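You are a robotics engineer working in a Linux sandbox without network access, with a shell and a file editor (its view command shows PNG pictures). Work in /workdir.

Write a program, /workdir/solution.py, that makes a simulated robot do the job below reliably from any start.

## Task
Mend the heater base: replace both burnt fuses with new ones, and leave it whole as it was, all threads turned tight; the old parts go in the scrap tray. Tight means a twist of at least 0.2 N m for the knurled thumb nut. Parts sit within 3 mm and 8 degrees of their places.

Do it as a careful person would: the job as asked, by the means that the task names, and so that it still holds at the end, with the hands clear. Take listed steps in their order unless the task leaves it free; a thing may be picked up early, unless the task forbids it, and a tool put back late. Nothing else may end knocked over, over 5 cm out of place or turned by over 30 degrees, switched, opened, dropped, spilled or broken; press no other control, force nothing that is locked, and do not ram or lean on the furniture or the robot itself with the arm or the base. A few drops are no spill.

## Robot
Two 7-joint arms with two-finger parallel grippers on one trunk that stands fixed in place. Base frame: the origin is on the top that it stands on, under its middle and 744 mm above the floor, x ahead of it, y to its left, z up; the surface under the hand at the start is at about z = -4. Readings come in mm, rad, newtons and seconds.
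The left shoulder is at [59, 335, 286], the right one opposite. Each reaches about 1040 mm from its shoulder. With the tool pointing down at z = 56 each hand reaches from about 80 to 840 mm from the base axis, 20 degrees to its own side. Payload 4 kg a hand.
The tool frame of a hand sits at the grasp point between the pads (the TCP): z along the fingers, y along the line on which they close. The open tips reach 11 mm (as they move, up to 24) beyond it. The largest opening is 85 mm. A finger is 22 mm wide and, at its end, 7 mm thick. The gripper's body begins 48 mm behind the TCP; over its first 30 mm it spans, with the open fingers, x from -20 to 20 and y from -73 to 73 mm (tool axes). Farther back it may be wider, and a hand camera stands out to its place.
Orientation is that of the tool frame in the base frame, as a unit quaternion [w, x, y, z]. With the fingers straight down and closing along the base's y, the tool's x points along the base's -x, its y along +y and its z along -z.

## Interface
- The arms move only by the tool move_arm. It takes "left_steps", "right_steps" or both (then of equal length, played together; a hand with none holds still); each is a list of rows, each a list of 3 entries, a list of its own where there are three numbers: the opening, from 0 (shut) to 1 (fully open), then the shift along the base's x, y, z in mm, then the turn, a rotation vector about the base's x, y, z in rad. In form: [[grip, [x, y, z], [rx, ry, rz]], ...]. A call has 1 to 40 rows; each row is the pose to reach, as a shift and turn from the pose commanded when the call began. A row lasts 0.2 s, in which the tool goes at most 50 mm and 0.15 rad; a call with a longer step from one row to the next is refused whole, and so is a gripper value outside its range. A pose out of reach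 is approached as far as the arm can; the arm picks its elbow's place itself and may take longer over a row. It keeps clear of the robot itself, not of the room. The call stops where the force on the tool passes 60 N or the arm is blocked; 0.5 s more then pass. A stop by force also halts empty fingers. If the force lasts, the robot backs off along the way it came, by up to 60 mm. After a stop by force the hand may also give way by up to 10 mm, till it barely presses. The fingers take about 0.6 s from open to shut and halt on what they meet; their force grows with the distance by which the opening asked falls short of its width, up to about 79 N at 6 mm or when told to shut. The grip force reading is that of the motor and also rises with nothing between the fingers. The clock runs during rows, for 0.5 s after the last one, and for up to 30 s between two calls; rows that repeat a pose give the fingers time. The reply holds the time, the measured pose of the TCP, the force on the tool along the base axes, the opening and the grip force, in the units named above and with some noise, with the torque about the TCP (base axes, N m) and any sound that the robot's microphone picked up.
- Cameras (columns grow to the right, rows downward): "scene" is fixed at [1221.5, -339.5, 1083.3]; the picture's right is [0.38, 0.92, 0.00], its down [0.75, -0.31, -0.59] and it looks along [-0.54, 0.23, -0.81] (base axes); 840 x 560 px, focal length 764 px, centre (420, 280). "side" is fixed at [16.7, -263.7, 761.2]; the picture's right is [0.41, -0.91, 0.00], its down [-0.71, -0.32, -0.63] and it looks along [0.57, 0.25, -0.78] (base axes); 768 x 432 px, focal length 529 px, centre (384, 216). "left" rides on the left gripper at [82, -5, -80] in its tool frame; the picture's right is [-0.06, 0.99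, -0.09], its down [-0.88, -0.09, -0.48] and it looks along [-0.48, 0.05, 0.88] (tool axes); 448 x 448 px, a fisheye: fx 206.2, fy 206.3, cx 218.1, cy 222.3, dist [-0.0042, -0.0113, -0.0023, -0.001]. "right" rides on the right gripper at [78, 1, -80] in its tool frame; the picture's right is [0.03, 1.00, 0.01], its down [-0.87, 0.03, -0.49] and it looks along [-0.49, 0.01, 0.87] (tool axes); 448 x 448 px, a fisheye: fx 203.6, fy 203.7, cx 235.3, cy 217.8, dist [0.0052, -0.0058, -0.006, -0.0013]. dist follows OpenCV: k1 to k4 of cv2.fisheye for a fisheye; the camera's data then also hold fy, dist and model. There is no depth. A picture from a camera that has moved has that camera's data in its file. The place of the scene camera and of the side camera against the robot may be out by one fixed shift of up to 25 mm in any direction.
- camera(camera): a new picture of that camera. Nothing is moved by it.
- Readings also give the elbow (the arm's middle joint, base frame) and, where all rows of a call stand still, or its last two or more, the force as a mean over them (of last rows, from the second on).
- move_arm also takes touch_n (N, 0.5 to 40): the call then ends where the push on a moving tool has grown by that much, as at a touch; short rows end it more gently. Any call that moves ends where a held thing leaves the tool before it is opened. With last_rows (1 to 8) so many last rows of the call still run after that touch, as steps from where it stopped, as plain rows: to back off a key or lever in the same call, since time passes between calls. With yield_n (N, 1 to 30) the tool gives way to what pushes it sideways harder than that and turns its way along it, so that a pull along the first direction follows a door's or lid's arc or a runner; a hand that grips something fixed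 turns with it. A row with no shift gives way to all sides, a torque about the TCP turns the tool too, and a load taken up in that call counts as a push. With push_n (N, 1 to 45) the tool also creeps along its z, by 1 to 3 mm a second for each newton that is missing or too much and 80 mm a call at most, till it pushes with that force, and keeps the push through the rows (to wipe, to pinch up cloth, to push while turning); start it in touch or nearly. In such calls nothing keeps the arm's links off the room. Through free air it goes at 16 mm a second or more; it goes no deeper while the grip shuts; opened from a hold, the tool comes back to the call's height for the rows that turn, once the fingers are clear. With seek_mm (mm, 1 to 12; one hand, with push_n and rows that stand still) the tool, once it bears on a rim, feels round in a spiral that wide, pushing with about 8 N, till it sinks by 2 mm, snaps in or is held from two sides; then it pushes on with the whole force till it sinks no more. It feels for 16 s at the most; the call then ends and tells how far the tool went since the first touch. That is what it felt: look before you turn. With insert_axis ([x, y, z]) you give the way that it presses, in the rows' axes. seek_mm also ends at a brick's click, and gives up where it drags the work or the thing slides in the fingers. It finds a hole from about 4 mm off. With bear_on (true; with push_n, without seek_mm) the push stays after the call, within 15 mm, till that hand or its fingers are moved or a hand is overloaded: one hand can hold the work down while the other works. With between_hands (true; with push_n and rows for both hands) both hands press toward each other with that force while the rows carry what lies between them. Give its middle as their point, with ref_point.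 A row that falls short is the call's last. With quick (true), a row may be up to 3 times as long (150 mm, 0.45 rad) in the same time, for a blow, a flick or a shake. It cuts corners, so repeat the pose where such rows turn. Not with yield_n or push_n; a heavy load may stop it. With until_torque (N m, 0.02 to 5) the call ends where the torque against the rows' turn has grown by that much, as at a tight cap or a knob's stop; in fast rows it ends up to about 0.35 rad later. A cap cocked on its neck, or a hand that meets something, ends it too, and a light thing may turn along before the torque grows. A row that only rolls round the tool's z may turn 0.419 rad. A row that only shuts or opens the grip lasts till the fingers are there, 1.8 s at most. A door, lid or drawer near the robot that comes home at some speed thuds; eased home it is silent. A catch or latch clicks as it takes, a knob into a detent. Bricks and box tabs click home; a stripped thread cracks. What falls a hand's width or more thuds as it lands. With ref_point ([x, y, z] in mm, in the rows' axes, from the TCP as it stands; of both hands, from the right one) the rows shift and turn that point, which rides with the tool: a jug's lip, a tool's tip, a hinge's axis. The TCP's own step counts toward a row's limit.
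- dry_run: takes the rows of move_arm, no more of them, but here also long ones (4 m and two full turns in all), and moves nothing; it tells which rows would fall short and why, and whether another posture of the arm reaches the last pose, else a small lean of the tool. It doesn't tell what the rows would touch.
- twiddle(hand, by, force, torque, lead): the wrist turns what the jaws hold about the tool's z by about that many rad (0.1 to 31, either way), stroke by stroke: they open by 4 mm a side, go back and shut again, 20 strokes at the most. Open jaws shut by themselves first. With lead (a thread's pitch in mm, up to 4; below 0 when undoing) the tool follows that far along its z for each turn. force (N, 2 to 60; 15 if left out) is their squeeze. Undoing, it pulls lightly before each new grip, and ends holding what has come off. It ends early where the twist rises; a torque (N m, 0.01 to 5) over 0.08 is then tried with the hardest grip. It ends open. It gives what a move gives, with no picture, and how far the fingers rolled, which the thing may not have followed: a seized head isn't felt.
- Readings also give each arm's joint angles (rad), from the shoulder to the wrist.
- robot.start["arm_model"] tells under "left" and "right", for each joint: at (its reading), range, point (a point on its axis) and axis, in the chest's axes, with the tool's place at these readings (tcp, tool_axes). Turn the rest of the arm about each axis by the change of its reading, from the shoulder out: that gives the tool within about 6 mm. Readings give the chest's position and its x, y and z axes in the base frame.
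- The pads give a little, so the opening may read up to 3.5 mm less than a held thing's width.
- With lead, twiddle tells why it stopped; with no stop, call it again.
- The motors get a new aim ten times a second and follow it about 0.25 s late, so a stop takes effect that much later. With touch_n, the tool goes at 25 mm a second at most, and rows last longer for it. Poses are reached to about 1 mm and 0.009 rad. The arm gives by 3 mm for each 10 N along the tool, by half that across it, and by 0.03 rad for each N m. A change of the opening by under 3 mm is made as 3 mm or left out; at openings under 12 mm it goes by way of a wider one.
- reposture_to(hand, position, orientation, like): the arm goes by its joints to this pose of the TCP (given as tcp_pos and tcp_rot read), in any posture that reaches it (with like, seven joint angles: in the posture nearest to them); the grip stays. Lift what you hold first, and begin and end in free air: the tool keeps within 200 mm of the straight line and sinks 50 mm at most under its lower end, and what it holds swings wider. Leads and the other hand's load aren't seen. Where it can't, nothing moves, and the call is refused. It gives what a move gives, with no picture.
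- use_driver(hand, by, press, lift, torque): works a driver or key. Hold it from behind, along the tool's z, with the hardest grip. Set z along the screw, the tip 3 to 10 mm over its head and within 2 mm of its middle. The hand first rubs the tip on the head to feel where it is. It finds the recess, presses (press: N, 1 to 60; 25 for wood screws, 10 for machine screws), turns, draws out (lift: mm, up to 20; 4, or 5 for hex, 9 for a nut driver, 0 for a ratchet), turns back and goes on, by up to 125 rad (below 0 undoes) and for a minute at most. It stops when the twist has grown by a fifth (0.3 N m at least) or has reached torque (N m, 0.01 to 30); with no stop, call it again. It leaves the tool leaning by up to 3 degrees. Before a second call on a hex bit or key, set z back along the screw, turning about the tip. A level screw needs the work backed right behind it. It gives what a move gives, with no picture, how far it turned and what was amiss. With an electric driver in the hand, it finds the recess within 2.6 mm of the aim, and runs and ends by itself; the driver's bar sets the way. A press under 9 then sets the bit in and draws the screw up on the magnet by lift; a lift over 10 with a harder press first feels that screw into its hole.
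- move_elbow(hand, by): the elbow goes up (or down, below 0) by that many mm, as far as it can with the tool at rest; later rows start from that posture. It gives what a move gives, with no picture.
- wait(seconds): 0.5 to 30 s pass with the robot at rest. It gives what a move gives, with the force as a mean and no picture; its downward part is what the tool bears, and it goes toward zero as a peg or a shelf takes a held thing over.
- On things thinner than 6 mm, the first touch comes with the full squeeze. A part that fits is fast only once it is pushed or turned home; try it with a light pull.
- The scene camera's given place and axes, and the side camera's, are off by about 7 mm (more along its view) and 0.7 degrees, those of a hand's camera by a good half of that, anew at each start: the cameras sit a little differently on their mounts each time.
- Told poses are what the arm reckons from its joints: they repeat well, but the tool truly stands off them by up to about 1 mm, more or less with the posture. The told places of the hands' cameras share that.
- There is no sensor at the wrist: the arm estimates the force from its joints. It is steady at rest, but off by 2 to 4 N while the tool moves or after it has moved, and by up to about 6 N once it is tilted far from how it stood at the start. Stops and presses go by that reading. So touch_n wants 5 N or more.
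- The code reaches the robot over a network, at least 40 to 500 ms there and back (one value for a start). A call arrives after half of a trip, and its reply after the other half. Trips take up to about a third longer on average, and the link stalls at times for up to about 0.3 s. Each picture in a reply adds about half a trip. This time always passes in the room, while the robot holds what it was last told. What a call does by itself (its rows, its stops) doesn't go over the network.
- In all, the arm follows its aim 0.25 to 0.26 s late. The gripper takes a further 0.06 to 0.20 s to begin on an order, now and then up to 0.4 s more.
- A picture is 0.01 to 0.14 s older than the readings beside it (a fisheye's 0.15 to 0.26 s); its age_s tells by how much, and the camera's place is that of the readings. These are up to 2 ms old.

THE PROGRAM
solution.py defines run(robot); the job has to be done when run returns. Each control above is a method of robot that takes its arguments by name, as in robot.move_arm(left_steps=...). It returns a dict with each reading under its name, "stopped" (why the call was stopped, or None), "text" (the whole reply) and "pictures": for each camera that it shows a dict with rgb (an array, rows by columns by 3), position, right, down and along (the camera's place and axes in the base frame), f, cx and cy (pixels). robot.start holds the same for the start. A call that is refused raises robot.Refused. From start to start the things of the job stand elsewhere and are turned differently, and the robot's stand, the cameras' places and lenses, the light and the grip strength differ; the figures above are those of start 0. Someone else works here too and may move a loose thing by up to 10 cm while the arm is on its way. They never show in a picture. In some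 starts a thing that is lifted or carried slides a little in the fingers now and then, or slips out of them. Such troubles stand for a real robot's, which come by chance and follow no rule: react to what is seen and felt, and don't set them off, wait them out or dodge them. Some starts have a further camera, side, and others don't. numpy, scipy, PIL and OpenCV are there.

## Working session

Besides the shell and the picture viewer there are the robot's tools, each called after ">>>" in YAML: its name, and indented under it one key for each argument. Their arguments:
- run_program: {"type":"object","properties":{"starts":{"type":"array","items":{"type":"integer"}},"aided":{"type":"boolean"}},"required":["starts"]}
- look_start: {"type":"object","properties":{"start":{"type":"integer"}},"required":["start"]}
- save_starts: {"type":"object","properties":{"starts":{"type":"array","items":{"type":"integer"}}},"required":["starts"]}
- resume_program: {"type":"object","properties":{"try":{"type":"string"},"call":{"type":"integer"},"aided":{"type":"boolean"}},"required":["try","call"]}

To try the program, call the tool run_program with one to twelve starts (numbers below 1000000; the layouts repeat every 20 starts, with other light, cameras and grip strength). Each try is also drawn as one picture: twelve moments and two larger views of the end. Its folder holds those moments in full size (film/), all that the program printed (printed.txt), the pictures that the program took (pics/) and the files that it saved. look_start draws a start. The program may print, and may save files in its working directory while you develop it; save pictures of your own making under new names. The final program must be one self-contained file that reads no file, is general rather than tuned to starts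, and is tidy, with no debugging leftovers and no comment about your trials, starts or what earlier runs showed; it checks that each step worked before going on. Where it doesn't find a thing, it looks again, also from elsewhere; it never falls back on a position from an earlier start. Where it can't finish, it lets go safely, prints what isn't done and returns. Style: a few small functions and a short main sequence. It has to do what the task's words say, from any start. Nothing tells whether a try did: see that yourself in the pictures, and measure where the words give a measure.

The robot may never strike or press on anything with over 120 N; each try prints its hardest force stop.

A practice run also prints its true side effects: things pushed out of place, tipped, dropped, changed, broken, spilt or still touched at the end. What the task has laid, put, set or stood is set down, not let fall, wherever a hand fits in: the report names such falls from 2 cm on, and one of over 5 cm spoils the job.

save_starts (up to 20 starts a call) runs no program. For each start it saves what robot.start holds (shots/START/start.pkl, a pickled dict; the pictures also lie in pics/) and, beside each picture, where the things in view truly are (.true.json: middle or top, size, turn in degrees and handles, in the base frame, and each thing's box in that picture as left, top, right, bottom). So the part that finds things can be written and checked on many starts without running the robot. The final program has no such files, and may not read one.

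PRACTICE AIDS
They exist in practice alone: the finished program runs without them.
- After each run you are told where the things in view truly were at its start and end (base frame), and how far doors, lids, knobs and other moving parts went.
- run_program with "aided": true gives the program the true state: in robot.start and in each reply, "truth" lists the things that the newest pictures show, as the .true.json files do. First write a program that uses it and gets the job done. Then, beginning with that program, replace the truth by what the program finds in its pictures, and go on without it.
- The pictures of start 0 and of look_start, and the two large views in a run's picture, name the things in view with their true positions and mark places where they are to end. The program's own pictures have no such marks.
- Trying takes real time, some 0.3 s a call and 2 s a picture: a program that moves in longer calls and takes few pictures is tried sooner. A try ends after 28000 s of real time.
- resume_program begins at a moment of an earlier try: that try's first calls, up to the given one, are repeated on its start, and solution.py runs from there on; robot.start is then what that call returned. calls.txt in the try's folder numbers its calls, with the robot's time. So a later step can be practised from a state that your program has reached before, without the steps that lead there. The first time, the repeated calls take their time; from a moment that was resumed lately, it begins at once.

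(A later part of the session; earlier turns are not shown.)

```bash
cd /workdir && ls && wc -l p1_vision.py p2_motion.py p3_job.py dbg.py
```

```text
build.sh
data.py
dbg.py
e1.py
e2.py
e3.py
e4.py
e5.py
e6.py
explib.py
old018
p1_vision.py
p2_motion.py
p3_job.py
p3_old.py
pic.py
pics
runlib.py
runs
sheet.py
short.py
shots
solution.py
start0
t_blob.py
t_cal.py
t_col.py
t_dims.py
t_groove.py
t_leaf.py
t_lift.py
t_map.py
t_mock.py
t_mock_extra.py
t_model.py
t_nut.py
t_ortho.py
t_route.py
t_survey.py
t_swing.py
t_sym.py
t_tone.py
tmp
truth.py
vis0.py
  351 p1_vision.py
  317 p2_motion.py
  551 p3_job.py
   54 dbg.py
 1273 total
```

```bash
cd /workdir && cat p1_vision.py
```

```text
"""Replace both burnt fuses of the heater base and close it up again.

Lengths are in mm and angles in rad. The sizes of the heater's parts are nominal; the scale that
applies is measured. The heater's own frame has its origin on the bench under the stud, x towards
the bend of the tube and y along the clamp bar.
"""
from contextlib import suppress
from dataclasses import dataclass, replace
from itertools import chain

import cv2
import numpy as np
from scipy import ndimage
from scipy.optimize import minimize
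from scipy.spatial import ConvexHull
from scipy.spatial.transform import Rotation

UP = np.array([0.0, 0.0, 1.0])
HANDS = ("left", "right")


class Trouble(Exception):
    """A step that did not work."""


# ---------------------------------------------------------------- geometry

def turn(vector):
    return Rotation.from_rotvec(vector).as_matrix()


def wrapped(angle, period=2 * np.pi):
    return (angle + period / 2) % period - period / 2


def grid(xs, ys, zs):
    return np.stack(np.meshgrid(xs, ys, zs, indexing="ij"), -1).reshape(-1, 3).astype(float)


def field(cell):
    """Rows and columns of points on the bench, over all that the arms reach."""
    xs, ys = np.arange(-200, 1100, cell), np.arange(-900, 900, cell)
    return grid(xs, ys, 0).reshape(len(xs), len(ys), 3)


def circle(radius, z, count=24):
    angles = np.arange(count) * 2 * np.pi / count
    return np.c_[radius * np.cos(angles), radius * np.sin(angles), np.full(count, z)]


@dataclass
class Place:
    """Where a thing stands: the middle of its foot, its turn, its scale, and points of it as seen round its middle."""
    foot: np.ndarray
    yaw: float = 0.0
    scale: float = 1.0
    cloud: np.ndarray = None

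    def points(self, local):
        return self.scale * np.asarray(local, float) @ turn(self.yaw * UP).T + self.foot

    def local(self, points):
        return (points - self.foot) @ turn(self.yaw * UP) / self.scale

    def at(self, local):
        return replace(self, foot=self.points(local))

    def distance(self, other):
        return np.linalg.norm((other.foot - self.foot)[:2])

    def facing_like(self, other):
        """Of a thing whose two ends are alike, the same place with the turn that is nearest to the other's."""
        return replace(self, yaw=other.yaw + wrapped(self.yaw - other.yaw, np.pi))


# ---------------------------------------------------------------- pictures

def ramp(values, low, high):
    return np.clip((values - low) / (high - low), 0, 1)


class View:
    """A picture with its camera. Colours are reckoned against that of the bench top."""

    def __init__(self, name, picture, mount=np.zeros(6)):
        self.on_hand = name in HANDS
        self.mount = mount
        self.colours = {}
        self.position = np.array(picture["position"], float)
        self.axes = np.array([picture[key] for key in ("right", "down", "along")], float)
        self.focal = np.array([picture["f"], picture.get("fy", picture["f"])])
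        self.centre = np.array([picture["cx"], picture["cy"]])
        self.fisheye = np.r_[1, picture["dist"]] if picture.get("model") == "fisheye" else None
        self.rgb = cv2.GaussianBlur(np.float32(picture["rgb"]), (0, 0), 0.7)
        logs = np.log(self.rgb + 8)
        tones = np.dstack([logs[..., 0] - logs[..., 1], logs[..., 2] - logs[..., 1], logs[..., 1]])
        self.low_rows = self.on_hand & (np.arange(len(logs))[:, None] > picture["cy"] + 20)
        self.red, self.blue, self.light = np.moveaxis(tones - self.bench_tone(tones), 2, 0).copy()

    def bench_tone(self, tones):
        reach = min(450, 1.2 * self.position[2])
        steps = np.linspace(-reach, reach, 70)
        spots = grid(steps, steps, 0) + ([*self.position[:2], 0] if self.on_hand else [400, 0, 0])
        seen = np.stack([self.sample(tones[..., k], spots) for k in range(3)], 1)
        green = seen[(seen[:, 0] < -0.08) & (seen[:, 0] > -0.55) & (seen[:, 1] < 0.16) & (seen[:, 2] > 4)]
        return np.float32(np.median(green, 0) if len(green) > 20 else [-0.23, -0.1, 4.8])

    def project(self, points, mount=None):
        """Pixels of points; those outside the field of view get a pixel off the picture."""
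        mount = self.mount if mount is None else mount
        rays = ((points - self.position) @ self.axes.T + mount[:3]) @ turn(mount[3:]).T
        across = np.hypot(rays[..., 0], rays[..., 1]) + 1e-9
        angle = np.arctan2(across, rays[..., 2])
        bent = np.tan(angle) if self.fisheye is None else angle * np.polyval(self.fisheye[::-1], angle ** 2)
        pixels = self.centre + self.focal * rays[..., :2] * (bent / across)[..., None]
        return np.where((angle < 1.05)[..., None], pixels, -99.0)

    def sample(self, image, points):
        pixels = self.project(points)
        return ndimage.map_coordinates(image, [pixels[..., 1], pixels[..., 0]], order=1)

    def shows(self, stuff, points):
        return self.sample(self.colour(stuff), points)

    def colour(self, name):
        """How much each pixel looks like the named stuff, from 0 to 1."""
        red, blue, light = self.red, self.blue, self.light
        recipes = {
            "bench": lambda: ramp(np.hypot(red, blue), 0.16, 0.1) * ramp(abs(light), 0.9, 0.7),
            "paper": lambda: ramp(red, 0.08, 0.16) * ramp(light, -0.1, 0.2),
            "no paper": lambda: 1 - self.colour("paper"),
            "print": lambda: cv2.dilate(self.colour("black"), np.ones((9, 9))) * self.colour("room"),
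            "room": lambda: 1 - cv2.dilate(np.float32(self.low_rows & (red > 0) & (light < -0.6)), np.ones((5, 5))),
            "no bench": lambda: ramp(red, 0.06, 0.14),
            "black": lambda: ramp(red, 0.05, 0.15) * ramp(light, -0.2, -0.6),
            "white": lambda: ramp(light, -0.1, 0.25) * ramp(red - blue, 0.6, 0.45),
            "hose": lambda: ramp(red, 0.5, 0.7),
            "tray": lambda: ramp(red, 0.6, 0.9),
            "no tray": lambda: ramp(red, 0.9, 0.6),
            "warm": lambda: ramp(red - blue, 0.3, 0.55) * ramp(red, 0.8, 0.65) * ramp(light, -1.2, -0.8),
            "brown": lambda: ramp(abs(red - np.median(red[self.colour("black") > 0.9]) - 0.27), 0.2, 0.14),
            "burnt": lambda: self.colour("brown") * ramp(blue, -0.24, -0.14) * ramp(light, 0, -0.2),
            "brass": lambda: self.colour("warm") * (1 - self.colour("burnt")),
            "blue": lambda: ramp(blue - np.maximum(red, 0), 0.06, 0.2),
        }
        if name not in self.colours:
            self.colours[name] = recipes[name]()
        return self.colours[name]


# ---------------------------------------------------------------- the large things

LEAFLET_HALF, LEAFLET_HEIGHT, LEAFLET_DEPTH, LEAFLET_LEAN = 210, 265, 192, 0.466


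def on_leaflet(xs, z):
    return grid(xs, LEAFLET_LEAN * z, z)


# A pattern lists (stuff, level sets of points that show it, least credit).
ACROSS_LEAFLET = np.linspace(-195, 195, 14)
LEAFLET = [
    ("no bench", [on_leaflet(ACROSS_LEAFLET, z) for z in (12, 90, 170, 250)], 0.0),
    ("paper", [on_leaflet(ACROSS_LEAFLET, z) for z in (12, 90, 170, 250)], 0.1),
    ("no paper", [on_leaflet([-235, 235], z) for z in (30, 120, 210)] + [on_leaflet([-150, 0, 150], 295)], 0.0),
    ("bench", [grid(ACROSS_LEAFLET, -18, 0)], 0.1),
    ("print", [on_leaflet([-155, -115], 168), on_leaflet([-20, 20, 100, 170], 58)], 0.15),
]
HEATER = [
    ("hose", [np.r_[grid([-106, -94], [-27, 27], 25), grid([-82, -70], [-31, 31], 25)]], 0.05),
    ("brass", [grid([-7, 7], np.linspace(-31, 31, 6), 48)], 0.2),
    ("black", [np.r_[grid(np.linspace(-115, 45, 7), [-74, 74], 35), grid([-139, 69], [-45, 0, 45], 35)]], 0.05),
    ("blue", [np.r_[grid([-60, -35, -10], [-88, 88], 20), grid([-153, 83], [-14, 14], 20)]], 0.5),
]
TRAY = [
    ("tray", [grid(np.linspace(-46, 46, 5), np.linspace(-60, 60, 6), 25)], 0.0),
    ("no tray", [np.r_[grid([-66, 66], np.linspace(-60, 60, 5), 25), grid([-40, 0, 40], [-82, 82], 25)]], 0.0),
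]
CELL = 8
FIELD = field(CELL)


def pattern_map(view, pattern, yaws):
    """How well the pattern fits the view, for each turn and each cell of the field."""
    scores = np.ones((len(yaws), *FIELD.shape[:2]), np.float32)
    rows, columns = FIELD.shape[:2]
    for stuff, levels, credit in pattern:
        image, total = view.colour(stuff), np.zeros_like(scores)
        for points in levels:
            flat = np.pad(cv2.blur(view.sample(image, FIELD + points[0, 2] * UP), (2, 2)), 40)
            for k, yaw in enumerate(yaws):
                for i, j, _ in np.rint(points @ turn(yaw * UP).T / CELL).astype(int) + 40:
                    total[k] += flat[i:i + rows, j:j + columns]
        scores *= (credit + total / sum(map(len, levels))) / (1 + credit)
    return scores


def refine(views, pattern, place):
    """The place near the given one at which the pattern fits best, and how well it fits there."""
    clear = [view.colour("room") for view in views]
    images = [[cv2.GaussianBlur(view.colour(stuff), (0, 0), 2) * seen for view, seen in zip(views, clear)]
              for stuff, _, _ in pattern]

    def moved(change):
        scale = np.clip(place.scale + change[3] / 200, 0.88, 1.14)
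        return Place(place.foot + [*change[:2], 0], place.yaw + change[2] / 100, scale)

    def total(layers, points):
        return sum(view.sample(layer, points).sum() for view, layer in zip(views, layers))

    def misfit(change):
        fit = -1.0
        for layers, (_, levels, credit) in zip(images, pattern):
            points = moved(change).points(np.vstack(levels))
            fit *= (credit + total(layers, points) / (total(clear, points) + 0.1 * len(points))) / (1 + credit)
        return fit

    best = minimize(misfit, np.zeros(4), method="Nelder-Mead",
                    options={"initial_simplex": 10 * np.eye(5, 4) - 2, "xatol": 0.3, "fatol": 1e-3})
    return moved(best.x), -best.fun


def search(views, pattern, facing=None):
    """The best place for a pattern and its score. Hand cameras have the last word: they are placed better."""
    yaws = np.radians(np.arange(0, 360, 6))
    maps = [pattern_map(view, pattern, yaws) for view in views]
    total = sum(scores if view.on_hand else 0.2 * scores + 0.8 * ndimage.maximum_filter(scores, (1, 7, 7))
                for view, scores in zip(views, maps))
    if facing is not None:
        ahead = facing - FIELD
        total *= np.sin(yaws[:, None, None] - np.arctan2(ahead[..., 1], ahead[..., 0])) > 0.5
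    best = np.unravel_index(total.argmax(), total.shape)
    near = [view for view, scores in zip(views, maps) if view.on_hand and scores[best] > 0.1]
    return refine(near or views, pattern, Place(FIELD[best[1:]], yaws[best[0]]))[0], total[best]


# ---------------------------------------------------------------- fitting outlines

def trace(view, corners, stuff, reach, mount):
    """Seek the edge of the stuff within reach (pixels) of a convex solid's outline.

    Gives the outline points that have one (as weights on the corners), their outward normals,
    the edge's pixels, and how many points were tried.
    """
    rays = corners - view.position
    ring = ConvexHull(rays[:, :2] / rays[:, 2:]).vertices
    ring = np.r_[ring, ring[0]]
    run_up = np.r_[0, np.linalg.norm(np.diff(corners[ring], axis=0), axis=1).cumsum()]
    stations = np.linspace(0, run_up[-1], int(5 * run_up[-1] ** 0.5), endpoint=False) + 0.7
    weights, ahead = (np.stack([np.interp(stations + lead, run_up, ring == k) for k in range(len(corners))], 1)
                      for lead in (0, 0.05))
    pixels = view.project(weights @ corners, mount)
    normals = (view.project(ahead @ corners, mount) - pixels) @ [[0, 1], [-1, 0]]
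    normals /= np.linalg.norm(normals, axis=1, keepdims=True) + 1e-9
    offsets = np.arange(-reach - 3, reach + 3.1, 0.5)
    spots = np.moveaxis(pixels[:, None] + offsets[:, None] * normals[:, None], 2, 0)[::-1]
    colours = np.stack([ndimage.map_coordinates(view.rgb[..., k], spots, order=1) for k in range(3)], 2)
    slope = np.linalg.norm(ndimage.gaussian_filter1d(colours ** 1.5, 1.2, axis=1, order=1), axis=2)
    likeness = ndimage.map_coordinates(view.colour(stuff), spots, order=1, cval=np.nan)
    drop = np.nan_to_num(likeness[:, :-12] - likeness[:, 12:])
    rows, best = np.arange(len(pixels)), (slope[:, 6:-6] * (drop > 0.4)).argmax(1)
    before, peak, after = (slope[rows, best + k] for k in (5, 6, 7))
    found = (drop[rows, best] > 0.4) & (peak > before) & (peak >= after)
    offset = offsets[best + 6] + 0.25 * (before - after) / np.minimum(before + after - 2 * peak, -1e-6)
    return weights[found], normals[found], (pixels + offset[:, None] * normals)[found], len(pixels)


def fit_outlines(views, model, spread, reaches):
    """Fit the values of a model, which gives (corners, stuff) of solids and the camera's mount, to views.

    The values start from zero and are expected within spread. Gives them, and for each solid the
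    share of its outline that then lies on an edge.
    """
    def gaps(values):
        solids, mount = model(values)
        return [np.concatenate([((view.project(weights @ corners, mount) - pixels) * normals).sum(1)
                                for view, (weights, normals, pixels, _) in zip(views, row)])
                for (corners, _), row in zip(solids, traces)]

    values = np.zeros(len(spread))
    for reach in reaches:
        solids, mount = model(values)
        traces = [[trace(view, corners, stuff, reach, mount) for view in views] for corners, stuff in solids]
        gap, step = np.concatenate(gaps(values)), np.zeros(len(values))
        slopes = np.stack([(np.concatenate(gaps(values + nudge / 100)) - gap) * 100 for nudge in np.diag(spread)], 1)
        for _ in range(20):
            trusted = slopes.T / (1 + ((gap + slopes @ step) * 5 / reach) ** 2)
            step = np.linalg.solve(trusted @ slopes + np.eye(len(step)), -trusted @ gap - values / spread)
        values = values + step * spread
    return values, [(abs(gap) < 1).sum() / sum(t[3] for t in row) for gap, row in zip(gaps(values), traces)]


ROUND = circle(35.5, 40, 32) @ turn(np.pi / 32 * UP)
RIM = ROUND + np.sign(ROUND) * [74.5, 44.6, 0] - [35.2, 0, 0]
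HOSE = np.vstack([circle(7.6, 0, 16)[:, [2, 0, 1]] @ turn(-bend * UP) + centre
                  for bend, centre in ((0, [-112, 27.7, 25.6]), (0, [-82, 28.8, 27]), (0.2, [-61.6, 32.5, 28.3]))])
HEATER_BODY = [(RIM, "black"), (circle(7.8, 30.2) + [29.3, 0, 0], "white"),
               *((piece * [1, side, 1], "hose") for piece in (HOSE[:32], HOSE[16:]) for side in (-1, 1))]
BAR_PLATE = grid([-12.2, 12.2], [-37.6, 37.6], [50, 53])


def calibrate(views, heater):
    """The closed heater's place and scale, and the error in the camera's mount, from views all round it."""
    def moved(values):
        return Place(heater.foot + [*values[:2], 0], heater.yaw + values[2], heater.scale + values[3])

    def model(values):
        bar = Place(np.r_[values[10:12], 0], values[12]).points(BAR_PLATE)
        return [(moved(values).points(points), stuff) for points, stuff in HEATER_BODY + [(bar, "brass")]], values[4:10]

    spread = np.array([8, 8, 0.04, 0.05, 5, 5, 8, 0.008, 0.008, 0.008, 1, 1, 0.03])
    values, shares = fit_outlines(views, model, spread, [14, 10, 8, 5, 3, 3])
    if np.mean(shares) < 0.4:
        raise Trouble("the heater is not seen clearly")
    return moved(values), values[4:10]


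def align(view, solids, place, reaches):
    """The place near the given one at which the solids fit the view, and the share of their outlines that fits."""
    def moved(values):
        return replace(place, foot=place.foot + [*values[:2], 0], yaw=place.yaw + values[2])

    def model(values):
        return [(moved(values).points(points), stuff) for points, stuff in solids], view.mount

    values, shares = fit_outlines([view], model, np.array([5, 5, 0.3]), reaches)
    return moved(values), np.mean(shares)


def cloud_place(points):
    """The middle of points, turned so that x lies the way in which they spread least."""
    across = np.linalg.eigh(np.cov(points[:, :2].T))[1][:, 0]
    return Place(points.mean(0), np.arctan2(across[1], across[0]), cloud=points - points.mean(0))


def patches(view, stuff, height, distance):
    """Patches of the stuff as they would lie at that height: (place, area, share of bench or tray round it).

    What lies on or behind a large thing, whose distance from points is given, is left out.
    """
    spots = field(2.5) + height * UP
    found = view.shows(stuff, spots) > 0.45
    rays = (view.position - spots[found]) / (view.position[2] - height)
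    found[found] = distance(spots[found] + np.geomspace(4, 250, 16)[:, None, None] * rays - 4 * rays).min(0) > 2
    labels, _ = ndimage.label(ndimage.binary_opening(ndimage.binary_closing(found, iterations=2), np.ones((3, 3))))
    for label, window in enumerate(ndimage.find_objects(labels), 1):
        points = spots[window][labels[window] == label]
        if len(points) > 20:
            place = cloud_place(points)
            ring = place.points(circle(np.linalg.norm(points - place.foot, axis=1).max() + 8, 0))
            yield place, len(points) * 2.5 ** 2, (view.shows("bench", ring) + view.shows("tray", ring)).mean()
```

```bash
cd /workdir && cat p2_motion.py
```

```text
# ---------------------------------------------------------------- the arms

FULL_OPENING = 85.0
FINGER_TIP = 23.8
CLEAR_HEIGHT = 350.0
HOVER = 55.0
TOUCH = 7.0
JOINT_LOW = np.array([-2.8, -2.0, -2.8, 0.3, -2.8, -1.95, -2.75])
JOINT_HIGH = np.array([2.8, 2.0, 2.8, 2.45, 2.8, 1.95, 2.75])
# Balls round the half-shut hand, its cameras and the wrist: x, y, z in the tool frame, and radius.
HAND_BALLS = np.array(
    [[x, y, z, 4] for x in (-8, 8) for y in (-22, 22) for z in (20, 2)]
    + [[0, y * k, z, r] for k in (-1, 1) for y, z, r in ((30, -25, 18), (45, -62, 26))]
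    + [[0, 0, -100, 50], [84, 0, -86, 28], [-50, 0, -110, 28], [55, -25, -150, 34], [55, 25, -150, 34],
       [0, 0, -170, 50], [0, 0, -240, 55]], float)
# Boxes round the heater's tub, its middle and the blocks of its fixture.
HEATER_BOXES = [((-146, -81), (76, 81, 42)), ((-35, -45), (35, 45, 74)),
                ((-97, -96), (27, 96, 26)), ((-161, -27), (91, 27, 26))]


def downward(yaw, pitch=0.0):
    """Tool axes (columns) with the fingers down and the camera looking towards yaw."""
    return turn(yaw * UP) @ np.diag([-1.0, 1, -1]) @ turn([0, pitch, 0])


def heading(tool):
    return np.arctan2(-tool[0, 1], tool[1, 1])


def fingertip(opening):
    """How far the fingertips, which move on an arc, reach beyond the TCP."""
    return np.sqrt(57 ** 2 - (min(opening, FULL_OPENING) / 2 - 6) ** 2) - 32.8


def box_distance(points, low, high):
    beyond = np.maximum(low - points, points - high)
    return np.linalg.norm(np.maximum(beyond, 0), axis=-1) + np.minimum(beyond.max(-1), 0)


class Room:
    """What is known of the bench, and how near an arm comes to it."""

    def __init__(self, robot, parts):
        self.robot, self.parts = robot, parts
        self.arms = [Arm(robot, side, self) for side in HANDS]
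        self.heater = self.leaflet = self.tray = self.fitter = None
        self.views = []

    def other(self, arm):
        return self.arms[arm is self.arms[0]]

    def on_bench(self, place):
        return replace(place, foot=np.r_[place.foot[:2], self.heater.foot[2]], scale=self.heater.scale)

    def seat(self, part):
        return self.heater.at(part.seat)

    def fixed_views(self):
        return [View(name, self.robot.camera(camera=name)["pictures"][name])
                for name in self.robot.start["pictures"] if name not in HANDS]

    def tall_distance(self, points):
        """From points to the nearest tall thing, less a margin for how well its place is known."""
        x, y, z = np.moveaxis(points, -1, 0)
        board, in_heater = self.leaflet.local(points), self.heater.local(points)
        face = (LEAFLET_LEAN * board[..., 2] - board[..., 1]) / np.hypot(1, LEAFLET_LEAN)
        stand = box_distance(board, [-LEAFLET_HALF, 0, -99], [LEAFLET_HALF, LEAFLET_DEPTH, LEAFLET_HEIGHT])
        back_edge = max(LEAFLET_DEPTH + 25, *(self.leaflet.local(arm.shoulder)[1] + 70 for arm in self.arms))
        return np.min([np.maximum(face, stand) - 15, np.maximum(back_edge - board[..., 1], 450 - z),
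                       *(box_distance(in_heater, [*low, -99], high) for low, high in HEATER_BOXES),
                       np.hypot(x, y) - np.where(z < 160, 70, 45),
                       *(np.maximum(np.hypot(x - arm.shoulder[0], y - arm.shoulder[1]) - 60, z - 340)
                         for arm in self.arms)], 0)

    def tray_distance(self, points):
        return abs(box_distance(self.tray.local(points)[..., :2], [-52, -66], [52, 66]))

    def distance(self, points):
        return np.min([self.tall_distance(points), np.maximum(self.tray_distance(points) - 8, points[..., 2] - 33),
                       box_distance(self.heater.local(points), [-161, -96, -99], [91, 96, 14])], 0)

    def relief(self, points):
        """How high that stands which is under the points: seated parts, the heater, its fixture or the tray."""
        local = self.heater.local(points)[..., :2]
        x, y = local[..., 0], abs(local[..., 1])
        tub = box_distance(local, [-110, -45], [39, 45]) - 35
        tube = abs(np.where(x > -17, np.hypot(x, y) - 49, y - np.maximum(51 + 0.31 * x, 28))) < 7
        posts, thermostat = np.hypot(abs(x + 36) - 88, y - 56) < 7, np.hypot(x - 29, y) < 8
        bracket, plate = (abs(x) < 14) & (y < 40), (abs(x + 35) < 126) & (y < 96)
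        blocks = (tub < 15) & ((abs(x + 35) < 61) | (y < 26))
        levels = [((abs(local - part.seat[:2]) < part.size[:2] / 2 + 1).all(-1), part.seat[2] + part.size[2])
                  for part in self.parts if part.seated]
        levels += [((abs(tub + 2) < 3) | posts, 40), (bracket, 38), (tube & (tub < 0), 32), (thermostat, 30),
                   (tub < 0, 16), (blocks | (self.tray_distance(points) < 5), 24), (plate, 12)]
        return self.heater.foot[2] + self.heater.scale * np.select(*zip(*levels))

    def clearance(self, arm, joints, other_joints=()):
        """For each posture of the arm, how far it keeps from the bench, its things and the other arm's postures."""
        centres, radii = arm.balls(joints)
        distance = np.minimum(self.distance(centres), centres[..., 2] - self.heater.foot[2])
        for posture in other_joints:
            others, other_radii = self.other(arm).balls(posture[None])
            apart = np.linalg.norm(centres[:, :, None] - others[0], axis=-1) - other_radii
            distance = np.minimum(distance, apart.min(-1) - 15)
        return (distance - radii).min(-1)


class Arm:
    """One arm with its hand and camera."""

    def __init__(self, robot, side, room):
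        self.robot, self.side, self.room, self.reply = robot, side, room, robot.start
        self.model = {key: np.array(value, float) for key, value in robot.start["arm_model"][side].items()}
        self.chest = np.array(robot.start["chest position"])
        self.shoulder = self.chest + self.model["point"][1]
        self.opening, self.load, self.mount = FULL_OPENING, None, np.zeros(6)

    def reading(self, name):
        return np.array(self.reply[f"{self.side}_{name}"], float)

    position = property(lambda self: self.reading("tcp_pos"))
    tool = property(lambda self: Rotation.from_quat(np.roll(self.reading("tcp_rot"), -1)).as_matrix())
    joints = property(lambda self: self.reading("joint angles"))
    width = property(lambda self: float(self.reading("grip_width")))
    holding = property(lambda self: self.width > max(self.opening + 1.2, 7) and self.reading("finger_force") > 2)

    def call(self, control, **arguments):
        """Work a control; tell whether it ended at the touch or torque that was asked for."""
        try:
            self.reply = getattr(self.robot, control)(**arguments)
        except self.robot.Refused as refusal:
            raise Trouble(f"{control} was refused: {refusal}") from None
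        if self.load and not self.holding:
            self.load.lose(self.room.on_bench(Place(self.position)))
            self.load = None
            raise Trouble("it slipped out of the fingers")
        stopped = self.reply["stopped"]
        if stopped and "asked" not in stopped:
            raise Trouble(stopped)
        return bool(stopped)

    def look(self):
        view = View(self.side, self.robot.camera(camera=self.side)["pictures"][self.side], self.mount)
        self.room.views = [view, *self.room.views[:9]]
        return view

    def chain(self, joints):
        """Joint points, joint axes, TCP and tool axes for rows of joint angles."""
        frame, shift = np.tile(np.eye(3), (len(joints), 1, 1)), np.tile(self.chest, (len(joints), 1))
        points, axes = [], []
        for k in range(7):
            points.append(frame @ self.model["point"][k] + shift)
            axes.append(frame @ self.model["axis"][k])
            step = turn(axes[k] * (joints[:, k:k + 1] - self.model["at"][k]))
            frame, shift = step @ frame, points[k] + np.einsum("nij,nj->ni", step, shift - points[k])
        return (np.stack(points, 1), np.stack(axes, 1), frame @ self.model["tcp"] + shift,
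                frame @ self.model["tool_axes"].T)

    def balls(self, joints):
        points, _, tcp, tool = self.chain(joints)
        shoulder, elbow, wrist = points[:, 1:2], points[:, 3:4], points[:, 5:6]
        links = [shoulder + (elbow - shoulder) * np.c_[[0.5, 0.67, 0.84]],
                 elbow + (wrist - elbow) * np.c_[np.linspace(0, 1, 5)]]
        hand = tcp[:, None] + HAND_BALLS[:, :3] @ tool.transpose(0, 2, 1)
        return np.concatenate([hand, *links], 1), np.r_[HAND_BALLS[:, 3], [55] * 8]

    def solve(self, positions, tools, seed=None):
        """Elbow-up joint angles (or with the seed's elbow) for poses, and which poses are in easy reach."""
        positions = np.atleast_2d(positions)
        joints = np.tile([0, 0.7, 0, 1.4, 0, 1.04, 0] if seed is None else seed, (len(positions), 1))
        if seed is None:
            joints[:, 0] = self.bearing(positions) * np.sign(self.model["axis"][0, 2])
        for _ in range(30):
            points, axes, tcp, tool = self.chain(joints)
            error = np.c_[(positions - tcp) / 400, Rotation.from_matrix(tools @ tool.transpose(0, 2, 1)).as_rotvec()]
            slopes = np.concatenate([np.cross(axes, tcp[:, None] - points) / 400, axes], 2)
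            slopes[:, 2] = 0
            step = np.linalg.solve(slopes @ slopes.transpose(0, 2, 1) + 1e-3 * np.eye(7), slopes @ error[..., None])
            joints += np.clip(step[..., 0], -0.4, 0.4)
            joints[:, 3] = np.maximum(joints[:, 3], 0.1)
        joints = wrapped(joints)
        return joints, (abs(error).max(1) < 1e-3) & ((joints > JOINT_LOW) & (joints < JOINT_HIGH)).all(1)

    def bearing(self, positions):
        away = positions - self.shoulder
        return np.arctan2(away[..., 1], away[..., 0])

    def ring(self, bearings, radii, heights):
        """Positions round the shoulder."""
        bearing, radius, height = grid(bearings, radii, heights).T
        return np.c_[self.shoulder[:2] + radius[:, None] * np.c_[np.cos(bearing), np.sin(bearing)], height]

    def easy_tools(self, positions):
        """Downward tool axes at positions with the wrist in the middle of its range."""
        return turn(self.bearing(positions)[..., None] * UP) @ downward(np.pi)

    def elbow_room(self, positions):
        return self.room.clearance(self, self.solve(positions, self.easy_tools(positions))[0])

    def route(self, goal):
        """Postures that lead to the goal: straight where that is clear, else higher up or by the nearest detour."""
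        ends, other = np.array([self.joints, goal]), [self.room.other(self).joints]
        _, _, tcps, tools = self.chain(ends)
        raised = [self.solve(np.maximum(tcps, [-np.inf, -np.inf, height]), tools) for height in (130, 180, 260)]
        spots = self.ring(np.linspace(-1.6, 1.6, 17), [280, 380, 480, 580, 660], [150, 250, CLEAR_HEIGHT])
        detours, reachable = self.solve(spots, self.easy_tools(spots))
        detours[:, 6] = ends[:, 6].mean()
        detours = detours[reachable & (self.room.clearance(self, detours, other) > 15), None]
        detours = detours[np.argsort(np.linalg.norm(detours - ends, axis=2).sum(1))]
        at_start, at_goal = self.room.clearance(self, ends, other)
        needed = min(15, at_start - 4, max(at_goal, -10) - 4)
        for between in [[], *(joints for joints, reached in raised if reached.all()), *detours]:
            corners = [ends[0], *between, ends[1]]
            path = np.linspace(corners[:-1], corners[1:], 30).reshape(-1, 7)
            if self.room.clearance(self, path, other).min() >= needed:
                return corners
        return None

    def travel(self, position, tool):
        """Go through free air to a pose."""
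        goals, reachable = self.solve(position, tool)
        corners, hops = reachable[0] and self.route(goals[0]), []
        if not corners:
            raise Trouble("the arm finds no clear way")
        for start, end in zip(corners, corners[1:]):
            points, _, tcps, _ = self.chain(np.array([start, end]))
            length = max(np.linalg.norm(last - first) for first, last in (tcps, points[:, 5]))
            hops.extend(np.linspace(start, end, int(length / 180) + 2)[1:])
        _, _, tcps, tools = self.chain(np.array(hops))
        tcps[-1], tools[-1] = position, tool
        for hop in zip(tcps, tools, hops):
            self.reposture(*hop)

    def follow(self, positions, tools, **options):
        """Move through poses. With touch_n or until_torque, tell whether that ended the move."""
        for first in range(0, len(positions), 20):
            poses = list(zip(positions, tools))[first:first + 20]
            rows = [[self.opening / FULL_OPENING, (position - self.position).tolist(),
                     Rotation.from_matrix(tool @ self.tool.T).as_rotvec().tolist()] for position, tool in poses]
            if self.call("move_arm", **{f"{self.side}_steps": rows}, **options):
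                return True
            if np.linalg.norm(self.position - poses[-1][0]) > 8:
                raise Trouble("the arm fell short of a pose")
        return False

    def shift(self, position, tool=None, step=25.0, **options):
        """Go in a straight line."""
        swing = Rotation.from_matrix((self.tool if tool is None else tool) @ self.tool.T)
        count = int(max(np.linalg.norm(position - self.position) / step, swing.magnitude() / 0.13)) + 1
        share = np.arange(1, count + 1)[:, None] / count
        return self.follow(self.position + share * (position - self.position),
                           turn(share * swing.as_rotvec()) @ self.tool, **options)

    def screw(self, angle, **options):
        """Turn about the vertical, rising or sinking a little more than a thread does."""
        return self.shift(self.position + 0.3 * angle * UP, turn(angle * UP) @ self.tool, **options)

    def grip(self, opening):
        if abs(opening - self.opening) > 0.5:
            self.opening = min(float(opening), FULL_OPENING)
            self.follow([self.position] * 2, [self.tool] * 2)

    def reposture(self, position, tool, joints):
        self.call("reposture_to", hand=self.side, position=position.tolist(), like=joints.tolist(),
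                  orientation=np.roll(Rotation.from_matrix(tool).as_quat(), 1).tolist())

    def straighten(self):
        """Bring the elbow up and the hand above everything on the bench."""
        position, tool, joints = self.position, self.tool, self.joints
        rise = max(CLEAR_HEIGHT - position[2], 0) * UP
        seed = joints.copy()
        for share in (1 / 3, 2 / 3, 1):
            seed[2] = (1 - share) * joints[2]
            seed = self.solve(position + share * rise, tool, seed)[0][0]
            goal = np.r_[seed[:6], (1 - 0.25 * share) * joints[6]]
            self.reposture(position + share * rise, downward(heading(self.chain(goal[None])[3][0])), goal)

    def give_way(self, postures):
        """Fold the arm up and swing it outwards if the other arm's postures come near it."""
        spots = self.ring(np.sign(self.shoulder[1]) * np.linspace(1.1, -1.1, 23), [260, 400], CLEAR_HEIGHT)
        offset = heading(self.tool) - self.bearing(self.position)
        offset = np.pi + np.clip(wrapped(offset - np.pi), -2, 2)
        tools = np.array([downward(bearing + offset) for bearing in self.bearing(spots)])
        goals, reachable = self.solve(spots, tools)
        now, *parked = np.minimum(self.room.clearance(self, np.vstack([self.joints, goals]), postures), 40)
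        for k in np.argsort(np.negative(parked), kind="stable"):
            if parked[k] > now + 10 and reachable[k] and self.route(goals[k]):
                return self.travel(spots[k], tools[k])

    def approach(self, position, tool):
        """Travel to a pose once the other arm has made room."""
        self.room.other(self).give_way(np.linspace(self.joints, self.solve(position, tool)[0][0], 8))
        self.travel(position, tool)

    def lower(self, position, tool, lead_in, beyond=0.0):
        """Go down to a pose in stages, each of which corrects the last; tell whether a touch ended that."""
        return any(self.shift(position + height * UP, tool, step, touch_n=TOUCH)
                   for height, step in ((lead_in + 14, 5), (lead_in + 4, 5), (-beyond, 2.5)))

    def rise(self, slowly, height):
        """Go straight up, slowly at first."""
        heights = np.r_[np.arange(5, slowly, 5), np.linspace(slowly, height, int(abs(height - slowly) / 25) + 2)]
        self.follow(self.position + heights[:, None] * UP, [self.tool] * len(heights))

    def release(self):
        self.load = None
        self.grip(self.width + 11)
        self.rise(10, HOVER)

    def look_round(self, position):
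        """Three views of what lies under the position, with the camera on a different side each time."""
        easy = self.easy_tools(position)
        for swing in np.copysign(2.0, wrapped(heading(self.tool) - heading(easy))) * np.array([1, 0, -1]):
            self.approach(position, turn(swing * UP) @ easy)
            yield self.look()
```

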